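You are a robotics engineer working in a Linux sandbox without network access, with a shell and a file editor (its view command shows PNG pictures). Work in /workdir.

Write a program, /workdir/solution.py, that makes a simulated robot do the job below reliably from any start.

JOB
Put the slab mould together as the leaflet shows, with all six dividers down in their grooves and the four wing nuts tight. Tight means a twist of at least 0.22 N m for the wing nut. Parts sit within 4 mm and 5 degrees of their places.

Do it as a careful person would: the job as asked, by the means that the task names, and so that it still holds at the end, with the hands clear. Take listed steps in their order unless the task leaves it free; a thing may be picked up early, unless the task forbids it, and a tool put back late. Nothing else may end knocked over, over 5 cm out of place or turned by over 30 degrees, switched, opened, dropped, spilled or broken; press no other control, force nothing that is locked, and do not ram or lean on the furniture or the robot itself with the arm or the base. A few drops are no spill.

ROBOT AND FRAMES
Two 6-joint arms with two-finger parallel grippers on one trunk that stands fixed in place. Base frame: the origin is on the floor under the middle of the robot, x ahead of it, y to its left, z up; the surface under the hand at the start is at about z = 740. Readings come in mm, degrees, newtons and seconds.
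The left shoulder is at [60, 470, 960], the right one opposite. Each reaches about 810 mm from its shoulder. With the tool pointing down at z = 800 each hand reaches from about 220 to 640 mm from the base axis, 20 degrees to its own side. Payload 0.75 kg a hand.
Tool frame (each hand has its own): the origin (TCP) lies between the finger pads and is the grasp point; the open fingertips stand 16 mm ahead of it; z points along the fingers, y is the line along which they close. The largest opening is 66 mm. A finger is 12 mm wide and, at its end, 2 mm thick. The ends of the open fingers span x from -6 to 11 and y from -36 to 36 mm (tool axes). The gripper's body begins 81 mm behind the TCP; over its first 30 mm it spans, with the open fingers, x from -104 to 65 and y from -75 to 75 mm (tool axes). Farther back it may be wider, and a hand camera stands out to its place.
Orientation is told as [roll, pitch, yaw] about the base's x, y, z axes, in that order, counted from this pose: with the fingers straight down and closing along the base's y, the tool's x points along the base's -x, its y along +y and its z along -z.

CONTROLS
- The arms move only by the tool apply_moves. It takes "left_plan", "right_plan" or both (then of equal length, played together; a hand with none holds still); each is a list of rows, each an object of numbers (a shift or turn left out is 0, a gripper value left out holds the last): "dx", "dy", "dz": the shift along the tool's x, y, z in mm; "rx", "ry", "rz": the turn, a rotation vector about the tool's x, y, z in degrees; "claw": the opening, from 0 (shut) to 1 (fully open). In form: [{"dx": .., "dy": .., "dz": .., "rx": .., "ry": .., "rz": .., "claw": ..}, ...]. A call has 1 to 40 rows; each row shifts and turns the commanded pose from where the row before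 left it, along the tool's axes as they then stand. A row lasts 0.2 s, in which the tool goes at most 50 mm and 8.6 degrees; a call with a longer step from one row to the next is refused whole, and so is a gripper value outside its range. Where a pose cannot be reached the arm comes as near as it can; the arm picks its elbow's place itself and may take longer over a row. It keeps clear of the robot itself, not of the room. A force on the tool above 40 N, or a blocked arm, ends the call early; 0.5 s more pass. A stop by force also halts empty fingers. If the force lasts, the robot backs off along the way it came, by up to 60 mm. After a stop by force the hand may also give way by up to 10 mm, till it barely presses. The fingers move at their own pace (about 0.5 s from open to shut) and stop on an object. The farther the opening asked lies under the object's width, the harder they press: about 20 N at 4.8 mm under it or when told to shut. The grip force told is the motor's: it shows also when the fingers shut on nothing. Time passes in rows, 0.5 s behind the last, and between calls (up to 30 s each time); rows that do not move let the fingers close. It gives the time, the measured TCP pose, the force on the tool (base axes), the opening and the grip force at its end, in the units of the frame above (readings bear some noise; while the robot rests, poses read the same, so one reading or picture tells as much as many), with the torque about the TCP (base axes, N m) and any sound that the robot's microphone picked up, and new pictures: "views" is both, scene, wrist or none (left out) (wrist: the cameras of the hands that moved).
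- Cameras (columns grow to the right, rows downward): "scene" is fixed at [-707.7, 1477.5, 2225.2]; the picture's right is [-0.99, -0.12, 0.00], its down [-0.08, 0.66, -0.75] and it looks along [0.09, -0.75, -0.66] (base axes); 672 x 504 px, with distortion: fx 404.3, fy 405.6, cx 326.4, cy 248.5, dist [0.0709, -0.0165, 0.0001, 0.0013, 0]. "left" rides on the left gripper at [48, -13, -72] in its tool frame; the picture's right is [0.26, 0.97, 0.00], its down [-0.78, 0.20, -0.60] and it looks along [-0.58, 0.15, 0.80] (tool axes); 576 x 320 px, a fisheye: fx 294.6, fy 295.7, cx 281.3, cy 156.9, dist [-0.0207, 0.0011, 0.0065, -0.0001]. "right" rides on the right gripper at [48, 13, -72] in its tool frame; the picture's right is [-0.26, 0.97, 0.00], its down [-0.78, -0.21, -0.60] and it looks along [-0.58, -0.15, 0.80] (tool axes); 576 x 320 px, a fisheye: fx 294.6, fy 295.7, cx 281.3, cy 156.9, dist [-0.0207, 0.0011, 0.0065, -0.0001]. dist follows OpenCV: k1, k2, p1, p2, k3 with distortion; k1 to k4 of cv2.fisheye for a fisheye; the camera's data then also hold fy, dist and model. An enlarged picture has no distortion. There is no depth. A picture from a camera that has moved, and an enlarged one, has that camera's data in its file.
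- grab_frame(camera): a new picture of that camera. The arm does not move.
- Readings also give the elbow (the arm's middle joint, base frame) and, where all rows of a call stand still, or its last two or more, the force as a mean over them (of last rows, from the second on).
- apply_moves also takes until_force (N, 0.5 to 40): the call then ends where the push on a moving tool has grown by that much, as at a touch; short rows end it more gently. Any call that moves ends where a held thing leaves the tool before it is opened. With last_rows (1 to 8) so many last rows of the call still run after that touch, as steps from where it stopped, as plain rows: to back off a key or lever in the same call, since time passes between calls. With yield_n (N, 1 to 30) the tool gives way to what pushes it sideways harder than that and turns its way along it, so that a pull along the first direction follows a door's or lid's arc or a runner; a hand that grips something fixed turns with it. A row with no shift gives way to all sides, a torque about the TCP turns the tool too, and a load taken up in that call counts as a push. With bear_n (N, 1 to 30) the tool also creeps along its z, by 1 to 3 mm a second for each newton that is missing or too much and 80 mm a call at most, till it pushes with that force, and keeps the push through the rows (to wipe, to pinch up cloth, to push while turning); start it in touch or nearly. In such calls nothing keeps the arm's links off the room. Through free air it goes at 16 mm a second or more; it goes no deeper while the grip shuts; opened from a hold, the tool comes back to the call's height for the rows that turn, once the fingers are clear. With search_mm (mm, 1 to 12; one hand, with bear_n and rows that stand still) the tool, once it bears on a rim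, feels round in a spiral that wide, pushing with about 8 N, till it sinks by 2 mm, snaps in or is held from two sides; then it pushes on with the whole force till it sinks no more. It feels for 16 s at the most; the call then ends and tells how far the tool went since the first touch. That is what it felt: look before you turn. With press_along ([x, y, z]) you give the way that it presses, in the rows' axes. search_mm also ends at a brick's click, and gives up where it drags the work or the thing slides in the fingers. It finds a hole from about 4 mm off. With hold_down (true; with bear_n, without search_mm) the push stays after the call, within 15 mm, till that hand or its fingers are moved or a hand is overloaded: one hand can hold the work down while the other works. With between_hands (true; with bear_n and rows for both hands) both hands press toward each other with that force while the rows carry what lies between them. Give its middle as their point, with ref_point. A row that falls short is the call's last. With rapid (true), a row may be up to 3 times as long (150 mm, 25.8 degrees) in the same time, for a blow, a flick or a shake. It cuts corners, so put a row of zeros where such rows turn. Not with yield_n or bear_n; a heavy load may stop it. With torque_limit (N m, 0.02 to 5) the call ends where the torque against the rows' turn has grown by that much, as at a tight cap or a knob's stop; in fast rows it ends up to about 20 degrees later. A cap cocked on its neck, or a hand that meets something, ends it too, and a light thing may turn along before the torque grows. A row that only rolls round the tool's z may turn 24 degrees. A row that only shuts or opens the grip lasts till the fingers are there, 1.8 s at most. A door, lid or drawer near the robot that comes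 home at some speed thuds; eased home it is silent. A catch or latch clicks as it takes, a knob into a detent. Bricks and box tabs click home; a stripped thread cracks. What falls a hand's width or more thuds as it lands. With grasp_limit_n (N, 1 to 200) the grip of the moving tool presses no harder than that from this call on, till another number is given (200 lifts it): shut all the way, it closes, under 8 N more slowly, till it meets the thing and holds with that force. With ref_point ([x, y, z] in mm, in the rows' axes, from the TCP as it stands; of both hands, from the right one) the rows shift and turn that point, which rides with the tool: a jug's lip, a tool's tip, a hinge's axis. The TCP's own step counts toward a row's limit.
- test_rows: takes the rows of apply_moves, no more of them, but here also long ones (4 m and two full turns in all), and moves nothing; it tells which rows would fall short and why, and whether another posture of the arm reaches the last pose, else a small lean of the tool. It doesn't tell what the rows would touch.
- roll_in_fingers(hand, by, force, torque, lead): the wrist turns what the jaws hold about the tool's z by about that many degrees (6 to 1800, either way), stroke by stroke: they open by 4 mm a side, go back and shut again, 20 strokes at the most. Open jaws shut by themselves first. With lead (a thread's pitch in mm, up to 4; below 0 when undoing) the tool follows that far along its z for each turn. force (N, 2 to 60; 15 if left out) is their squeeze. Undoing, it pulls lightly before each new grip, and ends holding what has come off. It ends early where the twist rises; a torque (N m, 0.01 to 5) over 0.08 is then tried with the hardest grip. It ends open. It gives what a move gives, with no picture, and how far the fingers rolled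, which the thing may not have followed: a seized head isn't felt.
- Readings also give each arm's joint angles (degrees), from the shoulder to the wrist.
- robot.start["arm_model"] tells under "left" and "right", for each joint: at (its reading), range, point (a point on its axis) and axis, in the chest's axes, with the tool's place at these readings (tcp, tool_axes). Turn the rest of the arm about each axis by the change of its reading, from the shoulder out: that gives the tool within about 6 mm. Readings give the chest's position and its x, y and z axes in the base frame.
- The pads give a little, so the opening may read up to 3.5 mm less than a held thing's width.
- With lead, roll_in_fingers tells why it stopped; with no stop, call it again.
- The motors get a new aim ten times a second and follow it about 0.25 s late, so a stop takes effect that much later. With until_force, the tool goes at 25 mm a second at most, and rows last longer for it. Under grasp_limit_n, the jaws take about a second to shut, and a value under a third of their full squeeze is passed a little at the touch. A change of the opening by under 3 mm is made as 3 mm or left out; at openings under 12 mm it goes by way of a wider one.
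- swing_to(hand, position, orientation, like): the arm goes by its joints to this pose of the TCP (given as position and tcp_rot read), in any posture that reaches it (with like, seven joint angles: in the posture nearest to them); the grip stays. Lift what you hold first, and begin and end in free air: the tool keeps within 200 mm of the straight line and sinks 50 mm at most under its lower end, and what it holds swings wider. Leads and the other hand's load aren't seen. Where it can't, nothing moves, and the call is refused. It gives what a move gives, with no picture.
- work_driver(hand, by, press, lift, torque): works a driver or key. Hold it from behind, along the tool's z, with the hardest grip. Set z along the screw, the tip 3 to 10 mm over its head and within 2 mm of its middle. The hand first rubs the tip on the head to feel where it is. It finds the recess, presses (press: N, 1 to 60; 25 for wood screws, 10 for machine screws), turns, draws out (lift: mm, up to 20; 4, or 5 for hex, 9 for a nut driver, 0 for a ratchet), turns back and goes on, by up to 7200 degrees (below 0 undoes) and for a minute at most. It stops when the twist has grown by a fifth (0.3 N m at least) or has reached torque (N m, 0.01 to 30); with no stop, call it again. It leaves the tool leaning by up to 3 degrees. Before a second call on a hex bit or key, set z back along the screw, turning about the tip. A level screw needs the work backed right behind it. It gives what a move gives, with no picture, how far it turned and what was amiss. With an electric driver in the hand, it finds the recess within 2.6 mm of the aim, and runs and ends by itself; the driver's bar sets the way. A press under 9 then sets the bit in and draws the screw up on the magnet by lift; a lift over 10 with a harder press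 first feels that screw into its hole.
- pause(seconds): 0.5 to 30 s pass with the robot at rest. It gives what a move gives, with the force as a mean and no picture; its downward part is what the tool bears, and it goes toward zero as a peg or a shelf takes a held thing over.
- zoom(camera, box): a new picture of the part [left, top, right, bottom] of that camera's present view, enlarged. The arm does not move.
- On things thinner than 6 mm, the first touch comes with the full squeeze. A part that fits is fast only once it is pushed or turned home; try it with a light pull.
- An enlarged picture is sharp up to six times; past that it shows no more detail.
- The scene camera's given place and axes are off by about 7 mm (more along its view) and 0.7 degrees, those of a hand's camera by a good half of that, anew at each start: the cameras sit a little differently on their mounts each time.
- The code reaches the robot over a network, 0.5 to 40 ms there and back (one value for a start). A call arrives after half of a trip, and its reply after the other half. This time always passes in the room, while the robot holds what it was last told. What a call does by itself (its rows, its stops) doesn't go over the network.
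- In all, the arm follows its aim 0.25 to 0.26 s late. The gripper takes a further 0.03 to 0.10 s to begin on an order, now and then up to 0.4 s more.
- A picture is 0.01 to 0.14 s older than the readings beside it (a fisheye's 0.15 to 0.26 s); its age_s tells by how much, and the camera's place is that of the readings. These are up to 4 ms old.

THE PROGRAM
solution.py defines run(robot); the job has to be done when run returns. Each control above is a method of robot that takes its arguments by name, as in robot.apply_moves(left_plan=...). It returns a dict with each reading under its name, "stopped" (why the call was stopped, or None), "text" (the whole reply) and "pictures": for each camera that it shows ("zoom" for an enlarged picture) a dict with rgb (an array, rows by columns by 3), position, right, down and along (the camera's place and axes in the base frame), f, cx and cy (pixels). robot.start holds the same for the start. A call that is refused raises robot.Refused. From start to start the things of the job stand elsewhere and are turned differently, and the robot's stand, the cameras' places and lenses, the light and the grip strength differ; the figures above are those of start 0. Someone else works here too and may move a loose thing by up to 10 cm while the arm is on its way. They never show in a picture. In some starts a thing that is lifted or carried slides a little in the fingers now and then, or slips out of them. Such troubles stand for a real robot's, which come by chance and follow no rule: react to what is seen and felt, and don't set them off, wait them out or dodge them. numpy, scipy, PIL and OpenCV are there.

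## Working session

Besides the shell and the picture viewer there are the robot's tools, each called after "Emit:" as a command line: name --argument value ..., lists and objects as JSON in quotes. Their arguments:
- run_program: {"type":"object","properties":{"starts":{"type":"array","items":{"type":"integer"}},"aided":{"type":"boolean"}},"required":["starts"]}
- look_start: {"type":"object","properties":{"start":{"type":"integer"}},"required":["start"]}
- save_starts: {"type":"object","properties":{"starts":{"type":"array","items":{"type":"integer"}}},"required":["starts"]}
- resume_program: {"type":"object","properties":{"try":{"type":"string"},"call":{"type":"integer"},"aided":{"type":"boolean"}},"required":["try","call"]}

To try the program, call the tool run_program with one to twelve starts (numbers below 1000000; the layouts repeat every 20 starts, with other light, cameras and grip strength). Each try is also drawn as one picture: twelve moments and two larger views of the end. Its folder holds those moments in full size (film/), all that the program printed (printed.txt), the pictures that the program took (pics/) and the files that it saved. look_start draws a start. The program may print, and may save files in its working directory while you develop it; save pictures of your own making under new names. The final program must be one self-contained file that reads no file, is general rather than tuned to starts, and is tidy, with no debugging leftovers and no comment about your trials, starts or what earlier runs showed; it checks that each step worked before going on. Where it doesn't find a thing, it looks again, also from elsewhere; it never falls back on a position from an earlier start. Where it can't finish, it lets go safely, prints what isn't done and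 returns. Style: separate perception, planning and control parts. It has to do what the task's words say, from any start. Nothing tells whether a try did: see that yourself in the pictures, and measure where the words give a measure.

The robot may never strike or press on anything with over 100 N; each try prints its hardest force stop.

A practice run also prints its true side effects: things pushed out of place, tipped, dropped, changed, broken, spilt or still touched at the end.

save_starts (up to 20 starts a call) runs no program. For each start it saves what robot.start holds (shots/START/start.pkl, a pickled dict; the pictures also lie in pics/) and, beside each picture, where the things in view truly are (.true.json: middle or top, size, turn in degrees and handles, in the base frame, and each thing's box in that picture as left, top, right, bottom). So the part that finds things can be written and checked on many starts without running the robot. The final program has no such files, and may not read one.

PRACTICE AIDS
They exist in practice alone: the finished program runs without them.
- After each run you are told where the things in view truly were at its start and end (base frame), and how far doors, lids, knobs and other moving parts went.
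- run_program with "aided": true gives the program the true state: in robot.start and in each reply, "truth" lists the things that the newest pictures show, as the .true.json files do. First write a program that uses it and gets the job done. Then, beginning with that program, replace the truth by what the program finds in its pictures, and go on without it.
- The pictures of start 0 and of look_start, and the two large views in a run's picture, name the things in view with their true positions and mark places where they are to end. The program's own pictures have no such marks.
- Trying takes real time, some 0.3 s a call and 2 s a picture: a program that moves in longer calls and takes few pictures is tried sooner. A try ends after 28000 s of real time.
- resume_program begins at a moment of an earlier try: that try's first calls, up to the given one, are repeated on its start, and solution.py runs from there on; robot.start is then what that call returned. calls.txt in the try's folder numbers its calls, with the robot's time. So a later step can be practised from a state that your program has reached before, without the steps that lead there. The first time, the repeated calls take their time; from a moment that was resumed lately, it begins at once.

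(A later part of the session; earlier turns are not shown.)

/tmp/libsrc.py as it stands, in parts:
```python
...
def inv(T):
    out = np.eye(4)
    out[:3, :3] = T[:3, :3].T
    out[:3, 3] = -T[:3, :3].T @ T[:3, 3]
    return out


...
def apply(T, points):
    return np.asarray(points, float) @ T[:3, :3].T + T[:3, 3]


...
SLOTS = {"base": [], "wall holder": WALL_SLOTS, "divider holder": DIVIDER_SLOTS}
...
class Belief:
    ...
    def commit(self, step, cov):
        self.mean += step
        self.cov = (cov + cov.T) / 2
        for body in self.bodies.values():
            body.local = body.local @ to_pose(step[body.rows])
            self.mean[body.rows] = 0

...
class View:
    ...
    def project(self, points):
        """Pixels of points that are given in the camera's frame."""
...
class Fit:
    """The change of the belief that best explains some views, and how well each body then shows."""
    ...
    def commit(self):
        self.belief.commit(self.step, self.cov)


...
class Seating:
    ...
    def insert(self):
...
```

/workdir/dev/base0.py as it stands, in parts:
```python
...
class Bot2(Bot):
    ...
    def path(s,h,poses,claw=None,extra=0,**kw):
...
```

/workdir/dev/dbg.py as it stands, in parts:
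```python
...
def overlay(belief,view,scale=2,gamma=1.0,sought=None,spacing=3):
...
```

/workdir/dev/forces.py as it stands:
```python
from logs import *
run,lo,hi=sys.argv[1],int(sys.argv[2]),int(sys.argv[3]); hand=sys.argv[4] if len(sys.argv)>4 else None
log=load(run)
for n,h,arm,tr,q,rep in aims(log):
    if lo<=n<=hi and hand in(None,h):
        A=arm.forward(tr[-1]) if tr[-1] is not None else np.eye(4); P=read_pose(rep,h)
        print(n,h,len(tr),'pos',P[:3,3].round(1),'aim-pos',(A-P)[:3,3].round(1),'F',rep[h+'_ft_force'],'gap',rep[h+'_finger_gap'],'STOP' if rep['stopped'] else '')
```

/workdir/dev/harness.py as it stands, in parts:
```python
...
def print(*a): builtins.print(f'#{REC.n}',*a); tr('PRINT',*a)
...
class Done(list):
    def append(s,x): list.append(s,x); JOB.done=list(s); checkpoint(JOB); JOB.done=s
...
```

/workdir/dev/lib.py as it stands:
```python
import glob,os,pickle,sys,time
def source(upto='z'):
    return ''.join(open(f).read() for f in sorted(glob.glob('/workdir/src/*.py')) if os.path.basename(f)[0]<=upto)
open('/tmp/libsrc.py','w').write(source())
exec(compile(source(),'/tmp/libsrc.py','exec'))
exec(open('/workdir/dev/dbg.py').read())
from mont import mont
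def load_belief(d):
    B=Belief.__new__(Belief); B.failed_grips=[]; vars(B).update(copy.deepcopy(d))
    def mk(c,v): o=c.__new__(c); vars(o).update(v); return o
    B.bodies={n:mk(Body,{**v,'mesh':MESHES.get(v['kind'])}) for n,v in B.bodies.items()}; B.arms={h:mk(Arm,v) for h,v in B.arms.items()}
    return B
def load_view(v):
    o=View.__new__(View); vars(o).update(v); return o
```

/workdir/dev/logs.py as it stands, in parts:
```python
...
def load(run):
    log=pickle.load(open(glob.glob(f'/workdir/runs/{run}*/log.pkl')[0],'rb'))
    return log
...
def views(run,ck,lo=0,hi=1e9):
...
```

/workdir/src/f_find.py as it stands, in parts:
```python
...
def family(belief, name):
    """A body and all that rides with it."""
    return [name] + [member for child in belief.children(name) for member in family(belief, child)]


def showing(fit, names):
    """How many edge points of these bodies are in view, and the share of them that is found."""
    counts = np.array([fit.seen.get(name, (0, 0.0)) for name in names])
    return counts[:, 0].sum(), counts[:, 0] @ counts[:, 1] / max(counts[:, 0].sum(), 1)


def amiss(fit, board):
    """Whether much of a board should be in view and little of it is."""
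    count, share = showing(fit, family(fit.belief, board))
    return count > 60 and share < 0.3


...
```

```bash
cd /workdir; awk -F'[# ]' '$2>=69 && $2<=120' runs/028_start41/trace.txt | cut -c1-250; cd dev; python3 forces.py 028_start41 70 108 | cut -c1-170; cat ../src/l_haul.py
```

```text
#69    fit nut #1:121/0.95 z2 2
#69 spot [424. 305. 758.] nut #1 [422.5 305.1 758.6] tilt 90 yaw -7 roll 14 true-est [ 6.5 -0.1 -0.6] yaw -7.0 tilt 90
#69 right_nut True nut #1
#69 CHECKPOINT  ['gathering the nuts'] t 121.0
#72    fit base:152/0.84 end #0:13/1.00 wall holder:61/1.00 z2 8
#73    fit base:152/0.74 long #0:98/0.72 long #1:113/0.72 short #2:95/0.91 short #3:23/1.00 side #2:15/0.00 z2 15
#82 !! apply_moves: ['stopped in row 4 (left hand): the held thing left the tool; the commanded pose is now the measured one']
#86 PRINT placing the base: the base is not where it was
#86 CHECKPOINT trouble ['gathering the nuts'] t 148.2
#89    fit base:89/0.66 z2 2
#89 found base [477.  52.] 13
#93    fit base:160/0.84 end #0:25/1.00 wall holder:28/0.96 z2 2
#94    fit base:95/0.89 divider holder:53/0.53 long #0:113/0.72 long #1:56/0.61 nut #1:27/0.74 wall holder:19/1.00 z2 9
#106    fit base:161/0.66 divider holder:40/1.00 end #0:10/1.00 long #0:29/0.90 wall holder:11/1.00 z2 10
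#107    fit base:248/0.74 divider holder:48/0.96 long #0:113/0.68 long #1:87/0.69 short #2:62/0.81 short #3:33/0.94 z2 19
#107 hauled to [460.  72.  54.] at [488.  53.] 44.3 {'left': ((-139.0, 95.0), np.float64(6.5664829772506295), 6), 'right': ((-139.0, -95.0), np.float64(67.55856855399254), 0)}
#110    fit base:234/0.68 divider holder:19/1.00 end #0:74/0.66 end #1:19/0.63 z2 24
#111 PRINT placing the base: the wall holder is not where it was
#111 CHECKPOINT trouble ['gathering the nuts'] t 190.1
#114    fit end #0:32/0.50 end #1:36/0.56 side #2:168/0.77 side #3:161/0.73 wall holder:80/0.95 z2 10
#114 found wall holder [552. 386.] 2
#117    fit base:236/0.67 divider holder:19/0.95 end #0:72/0.68 end #1:17/0.65 long #0:10/0.90 z2 3
#118 PRINT placing the base: the wall holder is not where it was
#118 CHECKPOINT trouble ['gathering the nuts'] t 205.9
#120    fit end #0:32/0.50 end #1:36/0.56 side #2:168/0.76 side #3:161/0.75 wall holder:80/0.95 z2 11
#120 found wall holder [553. 387.] 2
70 left 12 pos [296.9 468.2 981. ] aim-pos [-0.7  0.8  4.1] F [3.5, -1.1, 1.2] gap 66.0 
71 left 17 pos [390.9  98.1 858.2] aim-pos [ 2.2 -7.1  7.8] F [-4.8, 5.2, 0.5] gap 43.9 
71 right 17 pos [422.  -87.2 858.1] aim-pos [ 2.4  6.1 11.2] F [-5.6, -5.4, -0.6] gap 43.9 
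74 left 3 pos [394.7  94.  829.6] aim-pos [-1.4 -3.6  3.9] F [1.0, -0.2, 1.5] gap 43.9 
75 left 2 pos [392.4  94.6 829.4] aim-pos [ 0.4 -4.6 13.4] F [3.5, -3.1, -1.1] gap 43.9 
76 left 5 pos [393.5  95.3 802.8] aim-pos [ 2.2 -0.2  4.3] F [0.7, -1.5, 3.0] gap 43.9 
77 right 3 pos [423.1 -82.9 834.3] aim-pos [-1.3  3.5  6.1] F [1.5, 1.3, 2.8] gap 43.9 
78 right 5 pos [421.9 -82.8 807.6] aim-pos [-1.2  3.5  5.8] F [1.6, 1.2, 2.3] gap 43.9 
79 left 4 pos [393.2  95.6 802. ] aim-pos [ 2.5 -0.5  5.1] F [0.0, -1.4, 5.1] gap 5.4 
79 right 4 pos [420.8 -82.8 806.3] aim-pos [-0.1  3.5  7.1] F [1.0, -0.1, 3.5] gap 5.4 
80 left 9 pos [348.9 124.2 800.6] aim-pos [-5.7 -8.9 14.3] F [6.6, -4.9, -5.2] gap 5.8 
80 right 9 pos [369.1 -54.4 802.3] aim-pos [-5.6 11.9 20.5] F [7.5, 6.4, -2.8] gap 5.8 
81 left 10 pos [313.3 133.6 801.4] aim-pos [-10.9 -20.5   8.2] F [-0.4, 11.5, 1.4] gap 3.7 
81 right 10 pos [339.2 -43.2 801.5] aim-pos [ 9.1  3.9 21.1] F [2.2, 4.2, -1.6] gap 5.8 
82 left 10 pos [298.2 101.4 805.1] aim-pos [ -4.4 -43.1   6.8] F [-1.3, 1.9, -0.5] gap 0.0 STOP
82 right 10 pos [371.1 -65.3 800.9] aim-pos [ 47.6 -19.   15.9] F [-0.2, -1.5, 0.9] gap 5.4 STOP
83 left 1 pos [299.  100.  805.2] aim-pos [ 0.5 -5.2  6.8] F [-0.4, 0.5, -3.1] gap 0.0 
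83 right 1 pos [370.8 -65.3 801.6] aim-pos [5.1 3.7 8.5] F [-5.1, -4.5, -5.3] gap 5.4 
84 left 3 pos [299.1  99.1 805.7] aim-pos [ 0.4 -4.3  6.3] F [0.2, 0.9, -2.5] gap 43.9 
84 right 3 pos [372.6 -63.6 804. ] aim-pos [3.3 2.  6.1] F [-1.7, -1.8, -2.0] gap 43.5 
85 left 6 pos [299.3  97.9 891.5] aim-pos [ 0.5 -4.8  9.3] F [0.4, 1.7, -3.7] gap 43.9 
85 right 6 pos [372.1 -62.5 890.9] aim-pos [ 3.4  2.7 11.9] F [0.0, -0.7, -2.3] gap 43.5 
87 left 12 pos [ 325.6  128.8 1085.5] aim-pos [ 3.2 -0.4  1.7] F [-5.3, 4.4, -3.6] gap 66.0 
90 left 17 pos [296.  469.6 980.8] aim-pos [0.6 1.5 3.4] F [4.5, -0.6, 0.9] gap 66.0 
90 right 17 pos [ 293.6 -459.9  981.1] aim-pos [ 0.7 -1.4  1.1] F [4.7, 1.2, 0.7] gap 65.6 
92 left 17 pos [325.3 112.2 856.8] aim-pos [ 3.3 -6.3  8.1] F [-3.4, 3.9, 0.3] gap 43.9 
92 right 17 pos [362.3 -62.9 853.4] aim-pos [ 2.1  6.5 10.2] F [-3.6, -5.7, 0.4] gap 43.5 
95 left 3 pos [330.2 108.1 830.6] aim-pos [3.6 0.5 3.5] F [0.3, -0.8, 2.4] gap 43.9 
96 left 5 pos [329.6 110.  804.7] aim-pos [ 1.  -2.2  2.9] F [0.1, 0.3, 2.7] gap 43.9 
97 right 3 pos [370.7 -62.5 833.8] aim-pos [ 2.9 -0.8  5.3] F [0.1, 0.8, 2.3] gap 43.5 
98 right 5 pos [370.  -65.2 807. ] aim-pos [3.6 0.1 4.9] F [0.9, 1.0, 1.9] gap 43.5 
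99 left 4 pos [329.6 110.6 802.5] aim-pos [ 1.  -2.8  5.1] F [-0.1, 1.1, 3.3] gap 5.8 
99 right 4 pos [369.3 -65.  806.8] aim-pos [ 4.3 -0.1  5.1] F [0.8, 2.1, 4.7] gap 5.4 
100 left 8 pos [311.5 123.3 802.4] aim-pos [-11.1 -19.9   6.5] F [1.2, 12.2, 2.7] gap 5.8 
100 right 8 pos [351.8 -51.  804.7] aim-pos [ 8.4  6.7 17.9] F [0.3, 1.7, 2.2] gap 5.4 
101 left 9 pos [311.8  64.9 801.7] aim-pos [-17.1 -16.3   9.4] F [4.3, 5.2, -2.5] gap 5.8 
101 right 9 pos [407.  -86.7 800.5] aim-pos [22.2 -1.3 15.5] F [-13.2, -7.9, 1.1] gap 5.8 
102 left 9 pos [326.7  19.9 801.2] aim-pos [-20.3 -20.6  10.2] F [2.4, 8.5, 0.0] gap 5.4 
102 right 9 pos [ 463.9 -100.9  799.7] aim-pos [16.   3.  17.9] F [-12.6, -8.3, -1.2] gap 5.8 
103 left 2 pos [325.5  18.7 801.1] aim-pos [5.  0.6 3.5] F [-1.6, -0.3, 8.8] gap 5.4 
103 right 2 pos [ 464.5 -100.6  799.4] aim-pos [ 2.9 -1.4  5.6] F [5.5, 5.2, 7.5] gap 5.8 
104 left 3 pos [327.3  19.9 799.5] aim-pos [ 3.2 -0.6  5.1] F [0.3, -0.6, 0.7] gap 43.5 
104 right 3 pos [ 463.8 -102.7  798.6] aim-pos [3.6 0.7 6.4] F [-0.7, -0.7, 0.7] gap 43.9 
105 left 6 pos [327.8  22.3 872.2] aim-pos [ 5.  -6.5 24. ] F [-0.5, -0.1, -3.2] gap 43.5 
105 right 6 pos [ 461.7 -104.9  872. ] aim-pos [ 7.3  3.7 26. ] F [-0.3, 0.3, -2.5] gap 43.9 
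108 left 18 pos [297.8 469.8 986.3] aim-pos [0.6 0.7 3.5] F [4.2, -0.2, 1.9] gap 65.6 
108 right 18 pos [ 295.4 -462.2  986.2] aim-pos [ 1.7 -0.3  4.1] F [3.7, 1.1, 1.5] gap 65.6 
# ----------------------------------------------------------------------------
# Planning: hauling the base by two studs to where the nuts can be turned
# ----------------------------------------------------------------------------

STUD_GRIP_Z = STUD_TOP - 28.0


def obstacle_outlines(belief):
    """Points around the holders and the nuts."""
    rings = [apply(belief.pose(name), [(x, y, 0) for x, y in rectangle(*MESHES[name].solids[0].T[:2])])[:, :2]
             for name in ("wall holder", "divider holder")]
    return np.concatenate([np.linspace(ring, np.roll(ring, 1, 0), 16, False).reshape(-1, 2) for ring in rings]
                          + [circle(*middle_of(belief, name)[:2], 20, 8) for name in nuts_of(belief)])


def base_clearance(centres, yaw, obstacles):
    d = np.abs((obstacles - centres[:, None]) @ rot_z(yaw)[:2, :2]) - MESHES["base"].high[:2]
    return (norm(np.maximum(d, 0)) + np.minimum(d.max(-1), 0)).min(1)


def spot_costs(belief, centres, yaw, obstacles):
    """How ill these places suit the base: studs far from both shoulders, things close by, overhang."""
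    R = rot_z(yaw)[:2, :2]
    shoulders = np.array([belief.arms[hand].shoulder[:2] for hand in HANDS])
    far = norm((centres[:, None] + np.array(STUDS) @ R.T)[:, :, None] - shoulders).min(2).max(1)
    clear = base_clearance(centres, yaw, obstacles)
    near_edge = centres[:, 0] - np.abs(R[0]) @ MESHES["base"].high[:2]
    overhang = belief.front - near_edge
    return (np.maximum(overhang + 12, 0) + 0.5 * np.maximum(far - 555, 0) + 3 * np.maximum(far - 580, 0)
            + 0.6 * np.maximum(28 - clear, 0) + 3 * np.maximum(14 - clear, 0) + 0.15 * abs(wrap(yaw - 90, 180))
            + 0.06 * centres[:, 0] + 0.03 * np.abs(centres[:, 1] - 30)
            + 3 * np.maximum(ROBOT_FRONT + 69 - near_edge, 0) + 3 * np.maximum(overhang - 55, 0))


def densified(corners):
    """Places (x, y, yaw) in short steps through these corners."""
    return np.concatenate([np.linspace(a, b, int(max(norm(b[:2] - a[:2]) / 8, abs(b[2] - a[2]) / 3)) + 1, False)
                           for a, b in zip(corners, corners[1:])] + [corners[-1:]])


def plan_haul(belief, tolerance):
    """Places (x, y, yaw) that lead the base to the best spot; None if it stands well enough."""
    T, obstacles = belief.pose("base"), obstacle_outlines(belief)
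    now = np.r_[T[:2, 3], yaw_of(T)]
    centres = np.stack(np.meshgrid(np.arange(340, 560, 5.0), now[1] + np.arange(-110, 111, 5.0)), -1).reshape(-1, 2)
    yaws = now[2] + wrap(np.arange(72, 109, 3) - now[2], 180)
    costs = np.array([spot_costs(belief, centres, yaw, obstacles) + 0.02 * abs(yaw - now[2])
                      + 0.01 * norm(centres - now[:2]) for yaw in yaws])
    if spot_costs(belief, now[None, :2], now[2], obstacles)[0] < costs.min() + tolerance:
        return None
    k, n = np.unravel_index(costs.argmin(), costs.shape)
    goal = np.r_[centres[n], yaws[k]]

    def badness(path):
        clear = np.array([base_clearance(place[None, :2], place[2], obstacles)[0] for place in path])
        rear = [place[0] + np.abs(rot_z(place[2])[0, :2]) @ MESHES["base"].high[:2] for place in path]
        return (np.maximum(14 - clear, 0).sum() + np.maximum(np.subtract(rear, belief.back - 8), 0).sum()
                + 0.03 * norm(np.diff(path, axis=0)).sum())

    vias = [(x, y) for x in (goal[0], goal[0] + 25, goal[0] + 50, now[0]) for y in (now[1], *(goal[1] + np.arange(-40, 41, 10)))]
    paths = [np.array([now, goal])] + [np.array([now, (*via, now[2]), (*via, goal[2]), goal]) for via in vias]
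    return min(map(densified, paths), key=badness)


def stud_grip(place, stud, heading, lean):
    return tool_pose(apply(planar(*place[:2], TABLE_Z, place[2]), (*stud, STUD_GRIP_Z)), heading, lean) @ shift(*-PAD)


def plan_stage(belief, path):
    """The longest first part of a path that two hands can haul, and each one's (stud, heading, lean).

    The jaws should close along the way that their stud goes, so that the pull does not rest on friction.
    """
    room = Room(belief, family(belief, "base"))
    count = max(int((np.abs(path[:, 2] - path[0, 2]) < 42).sum()), 2)
    while count >= 2:
        places, options = path[[0, count // 2, count - 1]], {hand: [] for hand in HANDS}
        for hand, stud in itertools.product(HANDS, STUDS):
            track = np.array([stud_grip(place, stud, 0, 0)[:2, 3] for place in path[:count]])
            moves, costs = np.diff(track, axis=0), []
            ahead = bearing(belief.arms[hand].shoulder, track[0])
            for heading, lean in itertools.product(ahead + np.arange(-90, 91, 15), range(0, 37, 6)):
                poses = [stud_grip(place, stud, heading, lean) for place in places]
                if all(belief.arms[hand].stretch(T) < STRETCH_LIMIT for T in poses):
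                    sideways = np.abs(moves @ rot_z(heading)[:2, 0]).sum() / (norm(moves).sum() + 1e-9)
                    cost = 30 * sideways ** 2 + 0.3 * lean + sum(access(belief, room, hand, T, 40, (0, 50)) / 3
                                                                 for T in poses)
                    costs.append((cost, (stud, heading, lean), poses))
            options[hand] += sorted((c for c in costs if c[0] < np.inf), key=lambda option: option[0])[:10]
        for left, right in sorted(itertools.product(*options.values()), key=lambda pair: pair[0][0] + pair[1][0]):
            if left[1][0] != right[1][0] and left[2][0][1, 3] > right[2][0][1, 3] + 60 \
                    and min(hands_apart(A, B, 40) for A, B in zip(left[2], right[2])) > 30:
                return path[:count], {"left": left[1], "right": right[1]}
        count = count * 2 // 3
    return None, None
```

View /workdir/runs/028_start41/film.png

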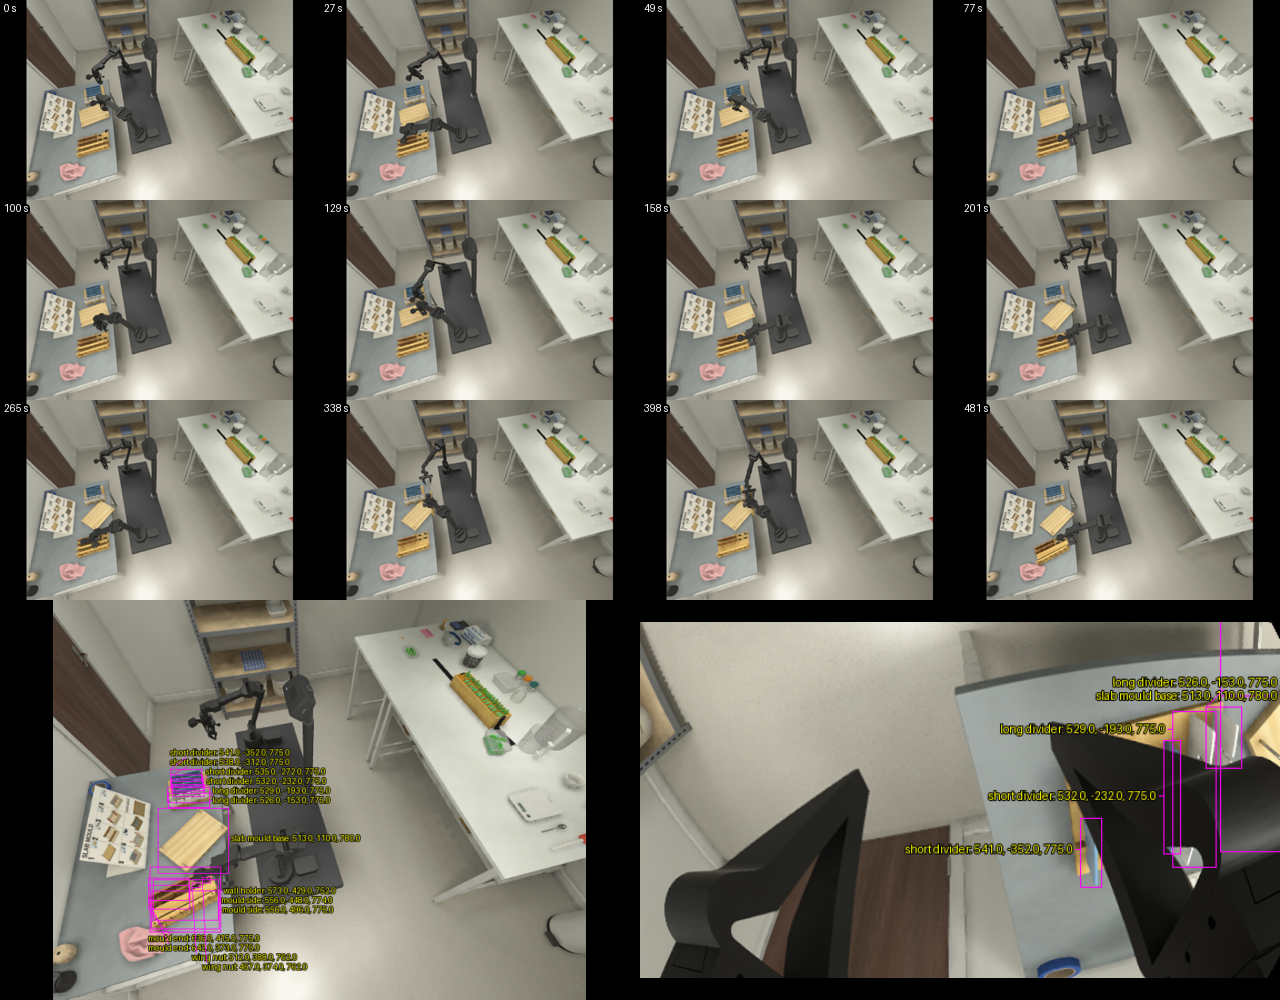

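```bash
cd /workdir; cat src/f_find.py; cat > /tmp/p.py <<'E'
import sys; sys.path.insert(0,'/workdir/dev')
from logs import *
ims=[]
for ck,n in ((111,111),(159,159),(159,158)):
    for i,B,v in views('028_start41',ck,n,n):
        f=Fit(B,[v]); print(i,v.camera,{k:(c,round(s,2)) for k,(c,s) in f.seen.items()},[ (b,showing(f,family(B,b)),amiss(f,b)) for b in SLOTS])
        f.commit(); ims.append(overlay(B,v,1.5))
cv2.imwrite('/tmp/a.jpg',np.vstack(ims))
E
python3 /tmp/p.py
```

```text
# ----------------------------------------------------------------------------
# Perception: finding things whose place is not known
# ----------------------------------------------------------------------------

WORK_LOW, WORK_HIGH = np.array([120.0, -700.0]), np.array([900.0, 900.0])


def ramp(value, zero, one):
    return np.clip((value - zero) / (one - zero), 0, 1)


def finger_mask(belief, view):
    """True where the camera's own fingers fill the picture."""
    hand, mask = view.camera.split()[0], np.zeros(view.rgb.shape[:2], np.uint8)
    back = inv(belief.bodies[view.camera].local)
    for sign in (-1, 1):
        points = np.r_[FINGER_POINTS, [(x, y, -70) for x in (-30, 0, 30) for y in (5, 45)]]
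        pixels = view.project(apply(back, (points + (0, belief.gap[hand] / 2, 0)) * (1, sign, 1)))
        cv2.fillConvexPoly(mask, cv2.convexHull(np.clip(pixels, -9999, 9999).astype(np.int32)), 1)
    return cv2.dilate(mask, np.ones((9, 9), np.uint8)) > 0


class Plan:
    """A view redrawn as seen from straight above, its tones counted from the table's. Rows run along x."""

    def __init__(self, belief, view, height, pitch):
        self.pitch = pitch
        x, y = np.meshgrid(*(np.arange(a, b, pitch) for a, b in zip(WORK_LOW, WORK_HIGH)), indexing="ij")
        self.points = np.stack([x, y, np.full_like(x, height)], -1)
        local = apply(inv(belief.pose(view.camera)), self.points)
        pixels = view.project(local)
        hidden = view.read(pixels, finger_mask(belief, view).astype(np.float32)) > 0.1
        self.valid = view.inside(pixels) & (local[..., 2] > 0.45 * norm(local)) & ~hidden
        self.tones = view.read(pixels, cv2.GaussianBlur(view.tones, (0, 0), max(pitch / 4, 0.6)))
        self.tones -= self.table_tone(self.tones[self.valid & (x > 330) & (x < 720) & (np.abs(y - 130) < 560)])

    @staticmethod
    def table_tone(samples):
        """The commonest tone that is about grey."""
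        samples = samples[(np.abs(samples[:, 2] - 0.05) < 0.25) & (np.abs(samples[:, 1] + 0.05) < 0.2)][::7]
        if len(samples) < 20:
            return TABLE_TONE
        trials = samples[::len(samples) // 100 + 1]
        near = norm((samples - trials[:, None]) / (0.25, 0.06, 0.06)) < 1
        return np.median(samples[near[near.sum(1).argmax()]], 0)

    def wood(self):
        return ramp(self.tones[..., 2], -0.08, -0.2)

    def blue(self):
        return ramp(self.tones[..., 2], 0.07, 0.18)


def board_candidates(plan, kind, count):
    """The likeliest poses, up to a half turn, of the base or a holder: wood inside an outline and none around."""
    half = MESHES[kind].high[:2]
    wood = plan.wood()
    inner = ndimage.grey_closing(np.maximum(wood, plan.blue()), 5)
    inner, outer = (np.float32(np.where(plan.valid, image, unseen)) for image, unseen in ((inner, 0.55), (wood, 0.4)))
    span = np.arange(-42, 43) * plan.pitch
    grid = np.stack(np.meshgrid(span, span, indexing="ij"), -1)
    yaws, scores = np.arange(0, 180, 4), []
    for yaw in yaws:
        beyond = (np.abs(grid @ rot_z(yaw)[:2, :2]) - half).max(-1)
        masks = [np.float32(mask / mask.sum()) for mask in (beyond < 0, (beyond < 0) & (beyond > -22),
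                                                            (beyond > 3) & (beyond < 22))]
        scores.append(cv2.filter2D(inner, -1, masks[0] + masks[1]) - cv2.filter2D(outer, -1, 1.4 * masks[2]))
    best, turn = np.max(scores, 0), np.argmax(scores, 0)
    peaks = np.argwhere((best == ndimage.maximum_filter(best, 13)) & (best > 0.7))
    peaks = sorted(map(tuple, peaks), key=lambda peak: -best[peak])[:count]
    return [planar(*plan.points[peak][:2], TABLE_Z, yaws[turn[peak]]) for peak in peaks]


def family(belief, name):
    """A body and all that rides with it."""
    return [name] + [member for child in belief.children(name) for member in family(belief, child)]


def showing(fit, names):
    """How many edge points of these bodies are in view, and the share of them that is found."""
    counts = np.array([fit.seen.get(name, (0, 0.0)) for name in names])
    return counts[:, 0].sum(), counts[:, 0] @ counts[:, 1] / max(counts[:, 0].sum(), 1)


def amiss(fit, board):
    """Whether much of a board should be in view and little of it is."""
    count, share = showing(fit, family(fit.belief, board))
    return count > 60 and share < 0.3


def find_board(belief, view, kind):
    """Search a view for the base or a holder with its contents: the best fit, on a copy of the belief, or None."""
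    plan, trials = Plan(belief, view, TABLE_Z + 16, 5.0), []
    others = [belief.pose(name) for name in SLOTS if name != kind and name in belief.visible()]
    for T in board_candidates(plan, kind, 3 + len(others)):
        if any(norm((T - other)[:2, 3]) < 190 for other in others):
            continue
        turns = range(0, 360, 90 if kind == "divider holder" else 180)
        if kind == "base":
            turns = [180 * round(wrap(yaw_of(belief.pose(kind)) - yaw_of(T)) / 180) if kind in belief.bodies else 0]
        for turn in turns:
            twin = belief.copy()
            twin.put_as_seen(kind, kind, T @ rot_z(turn), view.camera, (9, 9, 0, 0, 0, 3))
            for index, (part, x, y) in enumerate(SLOTS[kind]):
                name = f"{part} #{index}"
                if name not in belief.bodies or belief.bodies[name].parent == kind:
                    twin.put(name, part, kind, shift(x, y, HOLDER_FLOOR), (0.8, 0.5, 0, 0.6, 0, 0.25))
            fit = Fit(twin, [view], family(twin, kind), tries=150)
            count, share = showing(fit, family(twin, kind))
            if count > 50 and share > 0.55:
                trials.append((share - 0.002 * fit.surprise, fit))
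    return max(trials, key=lambda trial: trial[0], default=(0, None))[1]


def table_front(belief, view):
    """The x of the table's near edge: the first step in tone on the way from the base towards the robot."""
    plan = Plan(belief, view, TABLE_Z, 3.0)
    bare = plan.valid & ~ndimage.binary_dilation(plan.tones[..., 2] < -0.3, iterations=4)
    bare &= np.abs(plan.points[..., 1] - 150) < 400
    bare, xs = bare[3:] & bare[:-3], plan.points[1:-2, 0, 0] + 1.5
    step = ndimage.maximum_filter1d(norm((plan.tones[3:] - plan.tones[:-3]) / (0.2, 0.06, 0.06)), 3, axis=0)
    edge = ((bare & (step > 1)).sum(1) > 0.55 * bare.sum(1) + 10) & (xs < belief.pose("base")[0, 3] - 130)
    return max(xs[edge].max(initial=0) - 6, ROBOT_FRONT + 9)
111 right camera {np.str_('right finger+'): (29, 0.69), np.str_('long #0'): (55, 0.89), np.str_('end #0'): (2, 1.0), np.str_('divider holder'): (47, 1.0), np.str_('right finger-'): (43, 1.0), np.str_('side #2'): (29, 0.21), np.str_('side #3'): (48, 0.08), np.str_('short #3'): (2, 0.5), np.str_('wall holder'): (9, 0.89), np.str_('base'): (202, 0.68), np.str_('long #1'): (27, 0.7)} [('base', (np.float64(202.0), np.float64(0.6782178217821783)), np.False_), ('wall holder', (np.float64(88.0), np.float64(0.22727272727272727)), np.True_), ('divider holder', (np.float64(131.0), np.float64(0.8854961832061069)), np.False_)]
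159 right camera {np.str_('right finger+'): (39, 0.92), np.str_('long #0'): (16, 0.12), np.str_('short #2'): (19, 0.47), np.str_('right finger-'): (43, 0.35), np.str_('side #2'): (183, 0.63), np.str_('base'): (71, 0.72), np.str_('long #1'): (42, 0.0)} [('base', (np.float64(71.0), np.float64(0.7183098591549296)), np.False_), ('wall holder', (np.float64(0.0), np.float64(0.0)), np.False_), ('divider holder', (np.float64(77.0), np.float64(0.14285714285714285)), np.True_)]
```

View /tmp/a.jpg

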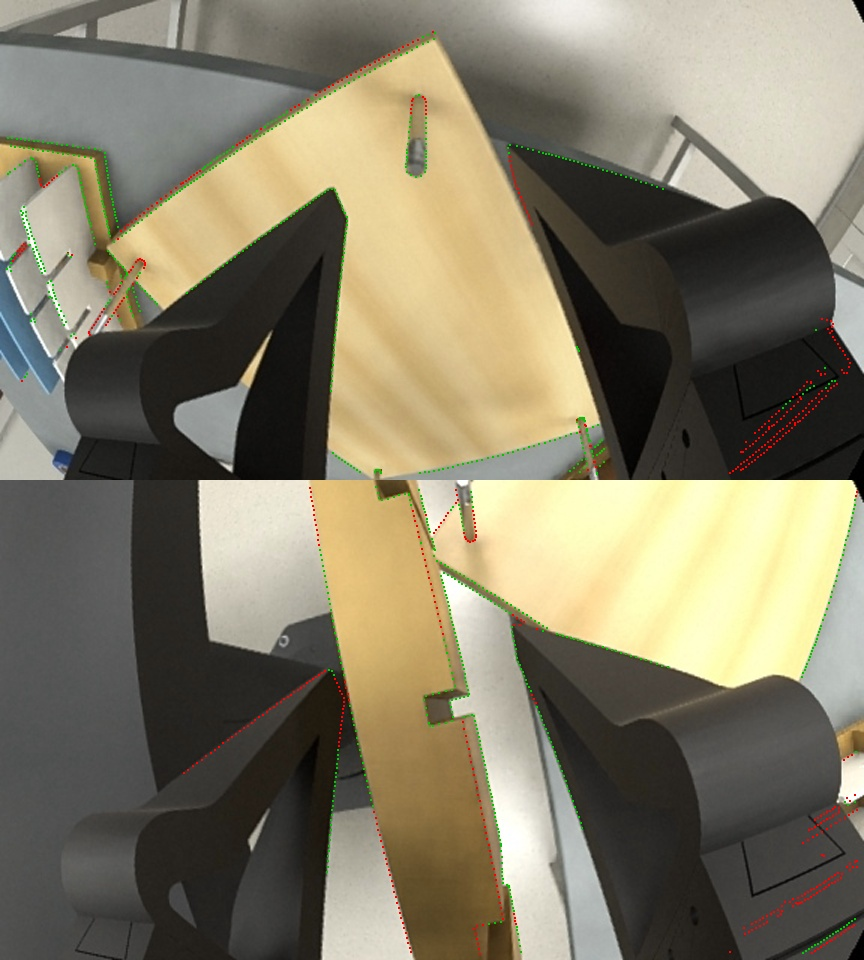

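```bash
cd /workdir; awk -F'[# ]' '$2>=226 && $2<=275' runs/028_start41/trace.txt | cut -c1-220; cat > /tmp/p.py <<'E'
import sys; sys.path.insert(0,'/workdir/dev')
from logs import *
log=load('028_start41'); last={}
for n,(name,kw,r) in enumerate(log):
    if isinstance(r,str): continue
    for t in r.get('truth',[]):
        if t['name'] in('slab mould base','wall holder'):
            k=(t['centre'],t['yaw'])
            if last.get(t['name'])!=k: print(n,name,t['name'],k)
            last[t['name']]=k
E
python3 /tmp/p.py; cd dev; python3 forces.py 028_start41 240 262 | cut -c1-170
```

```text
#226 clasp left side #2 gap 19.4
#228 pass side #2 held [-61.  -0.  24.] faces [ 0.14 -0.   -0.99] to [60.  0. 26.] faces [-0.59  0.   -0.81] [300.   5. 850.]
#232    fit base:86/0.91 divider holder:84/0.96 long #0:98/0.77 long #1:55/0.76 short #2:33/0.70 short #5:23/0.48 side #2:187/0.87 z2 12
#235    fit base:95/0.81 divider holder:33/0.97 long #0:10/0.60 long #1:26/0.38 short #2:30/0.03 short #3:16/0.25 side #2:348/0.63 z2 11
#239 PRINT side -: the divider holder is not where it was
#239 CHECKPOINT trouble ['gathering the nuts'] t 398.5
#241    fit divider holder:27/0.93 long #0:57/0.63 long #1:73/0.73 short #2:26/0.77 short #3:35/0.77 short #4:60/0.68 short #5:44/0.61 z2 11
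#241 found divider holder [ 532. -254.] 4
#241 pass side #2 held [-61.  -0.  23.] faces [ 0.14  0.   -0.99] to [60.  0. 26.] faces [-0.59  0.   -0.81] [300.   5. 850.]
#245    fit base:96/0.97 divider holder:81/0.98 long #0:100/0.76 long #1:53/0.79 short #2:25/0.68 short #4:10/0.90 short #5:24/0.50 side #2:190/0.88 z2 24
#248    fit base:95/0.81 divider holder:31/1.00 long #1:24/0.54 short #2:27/0.33 short #3:25/0.00 side #2:271/0.69 z2 12
#252 PRINT side -: the divider holder is not where it was
#254 PRINT letting go: the base is not where it was
#254 CHECKPOINT trouble ['gathering the nuts'] t 423.1
#257    fit base:56/0.66 z2 1
#257 found base [505. 112.] 41
#259 PRINT letting go: the wall holder is not where it was
#259 CHECKPOINT trouble ['gathering the nuts'] t 435.2
#274 PRINT letting go: the wall holder can't be found
#274 CHECKPOINT trouble ['gathering the nuts'] t 462.4
0 start slab mould base ([544.0, 28.0, 780.0], 9.0)
3 apply_moves wall holder ([557.0, 383.0, 752.0], -89.0)
80 apply_moves slab mould base ([500.0, 49.0, 780.0], 6.0)
81 apply_moves slab mould base ([470.0, 61.0, 780.0], 6.0)
82 apply_moves slab mould base ([487.0, 53.0, 780.0], 13.0)
99 apply_moves slab mould base ([487.0, 54.0, 780.0], 13.0)
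100 apply_moves slab mould base ([470.0, 66.0, 780.0], 12.0)
101 apply_moves slab mould base ([484.0, 54.0, 780.0], 28.0)
102 apply_moves slab mould base ([499.0, 52.0, 780.0], 43.0)
103 apply_moves slab mould base ([498.0, 53.0, 780.0], 44.0)
253 apply_moves slab mould base ([513.0, 110.0, 780.0], 41.0)
253 apply_moves wall holder ([572.0, 429.0, 752.0], -77.0)
281 apply_moves wall holder ([573.0, 429.0, 752.0], -77.0)
240 right 22 pos [ 389.  -256.9 1087. ] aim-pos [-0.4 -2.6 15.8] F [-1.5, -0.4, -3.7] gap 66.0 
242 left 3 pos [303.4  59.2 887.1] aim-pos [ 6.2 -6.7 21.8] F [-0.8, 0.9, -3.2] gap 19.4 
243 right 21 pos [ 311.  -212.8  968.9] aim-pos [ 0.4 -0.3  8.1] F [3.8, 2.3, 0.0] gap 45.9 
246 right 11 pos [310.8 -66.8 948.9] aim-pos [ 1.2  5.7 10.4] F [-3.5, -3.7, 0.2] gap 45.9 
249 right 2 pos [314.1 -64.  936.4] aim-pos [ 1.8 -1.   4.4] F [0.3, 1.8, 1.8] gap 45.9 
250 right 2 pos [314.2 -66.  934.8] aim-pos [ 1.5 -1.2 12.9] F [2.6, 4.6, -2.0] gap 45.9 
251 right 6 pos [316.3 -68.8 895.4] aim-pos [-2.6  2.6  4.5] F [1.7, 0.2, 2.6] gap 45.9 
253 left 21 pos [503.4 398.5 825.5] aim-pos [ 3.2  6.  -0.5] F [-4.1, -1.9, 7.7] gap 19.4 
255 left 9 pos [502.1 403.7 864.5] aim-pos [ 9.7 -0.4 20.9] F [-0.3, -0.5, -5.0] gap 19.4 
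256 left 18 pos [ 342.1  125.4 1076. ] aim-pos [-2.  -0.9 21.5] F [-0.3, 0.5, -4.1] gap 19.4 
258 left 20 pos [506.9 402.9 825.6] aim-pos [3.  1.8 0.8] F [-4.1, 0.5, 8.1] gap 19.4 
260 left 9 pos [505.  403.6 864.5] aim-pos [10.  -0.1 21.6] F [0.0, -0.5, -4.4] gap 19.4 
261 left 13 pos [ 437.4  351.5 1097.9] aim-pos [-3.2 -1.9 16.3] F [-0.1, 0.4, -4.6] gap 19.4 
```

```bash
cd /workdir; awk -F'[# ]' '$2>=280 && $2<=312' runs/028_start10/trace.txt | grep -v "   fit" | cut -c1-220; echo; awk -F'[# ]' '$2>=515 && $2<=560' runs/028_start42/trace.txt | grep -v "   fit"| cut -c1-220; cd dev; python3 forces.py 028_start10 288 295 | cut -c1-170; python3 forces.py 028_start42 529 535 | cut -c1-170; cat slides.py; python3 slides.py 028 2>&1 | tail -40
```

```text
#281 released end #1 [-0.6 -0.2  0.  -0.6 -0.2  0. ]
#281 CHECKPOINT  ['end +'] t 406.1
#281 == carry long #0 right [ 0.  0. 26.] faces [ 0.41 -0.   -0.91] long #0 [ 504.  -140.9  775. ] yaw -5 pitch 0 roll 0 tilt 0 true-est [-3.   1.9  0. ] yaw -6.0 tilt 0
#289 clasp right long #0 gap 3.1
#294 !! apply_moves: ['stopped in row 36 (right hand): the held thing left the tool; the commanded pose is now the measured one']
#294 PRINT long 0: the long #0 has slipped out of the hand
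#294 CHECKPOINT trouble ['end +'] t 434.2
#294 search plate long #0 [414.3  41.3 895.1] yaw 127 pitch 12 roll -18 tilt 22 true-est [-31.3 -44.3 -98.1] yaw 121.0 tilt 81
#302 found plate long #0 [385.9  -4.1 798.5] yaw 122 pitch 17 roll -79 tilt 80 true-est [-2.9  1.1 -1.5] yaw 121.0 tilt 81
#312 inspected True long #0 [386.4  -4.7 798.2] yaw 122 pitch 16 roll -81 tilt 82 true-est [-3.4  1.7 -1.2] yaw 121.0 tilt 81
#312 == carry long #0 right [-92.   0.  35.] faces [ 0.53 -0.   -0.85] long #0 [386.4  -4.7 798.2] yaw 122 pitch 16 roll -81 tilt 82 true-est [-3.4  1.7 -1.2] yaw 121.0 tilt 81

#516 spot [351. 437. 762.] nut #3 [355.6 437.1 761.9] tilt 0 yaw 106 roll -0 true-est [-2.6 -0.1  0.1] yaw -74.0 tilt 0
#516 right_nut True nut #3
#519 sight True nut #2 [416.2 469.  760.7] tilt 90 yaw -133 roll 16 true-est [-2.2 -1.  -2.7] yaw -133.0 tilt 90 in tool [-63.9  14.1 123.5] gap 65.7
#522 sight True nut #2 [416.6 468.2 758.9] tilt 90 yaw -133 roll 16 true-est [-2.6 -0.2 -0.9] yaw -133.0 tilt 90 in tool [-66.2  13.4 118.1] gap 65.7
#522 == take left nut #2 tips askew 50 lean 41
#525 sight True nut #2 [416.4 469.3 759.2] tilt 89 yaw -133 roll 15 true-est [-2.4 -1.3 -1.2] yaw -133.0 tilt 90 in tool [24.8 -5.4 49.7] gap 53.6
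#529 sight True nut #2 [416.3 469.2 758.8] tilt 90 yaw -133 roll 16 true-est [-2.3 -1.2 -0.8] yaw -133.0 tilt 90 in tool [ 0.3 -1.  13.5] gap 53.6
#533 sight True nut #2 [420.  468.9 789.5] tilt 91 yaw -137 roll 11 true-est [-4.  -0.9  0.5] yaw -136.0 tilt 91 in tool [-1.8  0.2 14.2] gap 39.1
#533 set down [420. 462. 751.] tilt 6 lean 44
#534 !! apply_moves: ['stopped in row 24 (left hand): the held thing left the tool; the commanded pose is now the measured one']
#534 PRINT standing the nuts up: the nut #2 has slipped out of the hand
#534 CHECKPOINT trouble ['short 3'] t 804.2
#539 spot [436. 458. 758.] nut #2 [439.3 457.3 758.7] tilt 87 yaw 70 roll -16 true-est [-7.3 -3.3 -0.7] yaw -109.0 tilt 90
#542 sight True nut #2 [437.5 459.3 763.2] tilt 90 yaw 70 roll -14 true-est [-5.5 -5.3 -5.2] yaw -109.0 tilt 90 in tool [-61.8  16.8 114.5] gap 65.9
#545 sight True nut #2 [437.6 457.9 759.5] tilt 90 yaw 70 roll -15 true-est [-5.6 -3.9 -1.5] yaw -109.0 tilt 90 in tool [-66.7  13.  118. ] gap 65.9
#545 == take left nut #2 tips askew 46 lean 44
#548 sight True nut #2 [437.9 457.6 759.6] tilt 89 yaw 70 roll -15 true-est [-5.9 -3.6 -1.6] yaw -109.0 tilt 90 in tool [28.9  3.3 43.1] gap 54.0
#551 sight True nut #2 [438.3 457.4 759.5] tilt 90 yaw 70 roll -16 true-est [-6.3 -3.4 -1.5] yaw -109.0 tilt 90 in tool [ 1.3 -0.1 12. ] gap 53.9
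#553 stayed 2.6 [-6.5, -0.2, 7.8]
#556 sight True nut #2 [437.7 460.4 784.4] tilt 90 yaw -108 roll 15 true-est [-4.7 -4.4 -1.4] yaw -108.0 tilt 90 in tool [ 0.8  0.3 12.7] gap 38.8
#556 set down [418. 465. 750.] tilt 3 lean 44
#559 sight True nut #2 [418.3 463.1 798. ] tilt 3 yaw 97 roll 2 true-est [-5.3 -3.1 -2. ] yaw 98.0 tilt 2 in tool [ 1.   0.3 12.2] gap 38.8
288 right 2 pos [ 496.8 -145.1  784.5] aim-pos [ 7.1  2.5 20. ] F [4.3, 4.8, -3.0] gap 21.7 
289 right 4 pos [ 496.8 -145.2  784.7] aim-pos [ 7.1  2.6 19.8] F [3.0, 3.6, -1.2] gap 3.1 
290 right 7 pos [ 496.  -145.4  815.5] aim-pos [ 9.1  4.6 24.7] F [-0.1, 0.4, -4.5] gap 2.8 
292 left 20 pos [ 275.4  292.9 1048.2] aim-pos [-0.9 -2.3  3.4] F [3.8, -3.0, 2.4] gap 66.1 
294 right 40 pos [417.5  28.5 903.9] aim-pos [-12.2  27.3  -4.3] F [1.4, 1.7, 1.6] gap 0.0 STOP
295 left 11 pos [ 446.4  186.9 1011.9] aim-pos [ 0.6 -3.5  7.8] F [-5.7, 5.8, -3.4] gap 66.1 
530 left 2 pos [415.7 477.9 771.3] aim-pos [ 0.4 -0.6 -1.1] F [0.8, 0.0, 0.3] gap 53.6 
531 left 4 pos [415.5 478.6 770.9] aim-pos [ 0.6 -1.3 -0.7] F [2.0, 0.9, 2.4] gap 39.1 
532 left 7 pos [415.6 477.2 801.8] aim-pos [2.4 0.9 4.4] F [2.3, 2.1, -2.8] gap 39.1 
534 left 24 pos [417.7 454.9 802.5] aim-pos [ 4.2 -2.3  1.3] F [-0.3, 0.5, 0.9] gap 0.0 STOP
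535 left 9 pos [417.  449.2 848.6] aim-pos [ 3.8 -1.9  7.6] F [-1.1, -0.6, -3.1] gap 0.0 
import sys,glob,re
for f in sorted(glob.glob(f'/workdir/runs/{sys.argv[1]}_start*/trace.txt')):
    out=[];cur=None
    for l in open(f):
        m=re.search(r'== carry (\w+ #\d) (\w+) \[(.*?)\]',l)
        if m: cur=[m[1],[float(x) for x in m[3].split()],[]]; out.append(cur)
        m=re.search(r' pass .* to \[(.*?)\]',l)
        if m and cur: cur=[cur[0]+'p',[float(x) for x in m[1].split()],[]]; out.append(cur)
        m=re.search(r'pad \[(.*?)\] lean (\S+)',l)
        if m and cur: cur[2].append([float(x) for x in m[1].split()])
        if 'slipped out' in l and cur and '#' in l and 'nut' not in l: cur[0]+=' DROP'
    print(f.split('/')[-2][4:],' | '.join(f"{n} "+','.join(f'{p[2]-g[2]:.0f}' for p in ps) for n,g,ps in out if 'DROP' in n or any(abs(p[2]-g[2])>2.2 for p in ps)))
start10 long #0 DROP  | short #5p -3,-3,-3,-3
start11 short #3p -3,-3,-3,-3 | short #4p -2,-2,-2,-2
start12 
start40 end #1 DROP 
start41 
start42 
start44 end #1 6,6,6,6
start45 short #2p -2,-2,-2,-2,-2,-3 | short #3p 4,4,9,9 | short #4p 5,5,5,5
start55 
start57 
start58 
start59 short #5p -3,-3,-3,-3,-3
```

```bash
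cd /workdir; cat > /tmp/p.py <<'E'
import sys; sys.path.insert(0,'/workdir/dev')
from logs import *
ims=[]
def wire(im,B,v,hand,boxes,s):
    back=inv(B.bodies[v.camera].local)
    for sign in(-1,1):
        for (xs,ys,zs),col in boxes:
            P=np.array(list(itertools.product(xs,ys,zs)),float)
            for i,j in itertools.combinations(range(8),2):
                if bin(i^j).count('1')==1:
                    L=(np.linspace(P[i],P[j],20)+(0,B.gap[hand]/2,0))*(1,sign,1)
                    q=apply(back,L); q=q[q[:,2]>1]
                    if len(q)>1: cv2.polylines(im,[((v.project(q)+.5)*s-.5).astype('i4')],False,col,1)
boxes=[(((-28,33),(6.5,34),(-76,-58)),(0,0,255)),(((12,33),(12,28),(-58,-44)),(0,255,0))]
for run,ck,n in (('028_start41',111,111),('028_start41',111,113),('028_start41',159,158),('028_start41',159,148),('028_start41',39,60),('028_start41',39,41)):
    for i,B,v in views(run,ck,n-1,n)[-1:]:
        if v.dist is None: continue
        im=cv2.resize((255*(v.rgb[...,::-1]/255)**.6).astype('u1'),None,fx=1.3,fy=1.3); wire(im,B,v,v.camera.split()[0],boxes,1.3); ims.append(im); print(i,v.camera,B.gap)
ims=ims[:4]
while len(ims)%2: ims.append(ims[0]*0)
cv2.imwrite('/tmp/a.jpg',np.vstack([np.hstack(ims[i:i+2]) for i in range(0,len(ims),2)]))
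E
python3 /tmp/p.py
```

```text
111 right camera {'left': 43.5, 'right': 43.9}
41 left camera {'left': 66.0, 'right': 66.0}
```

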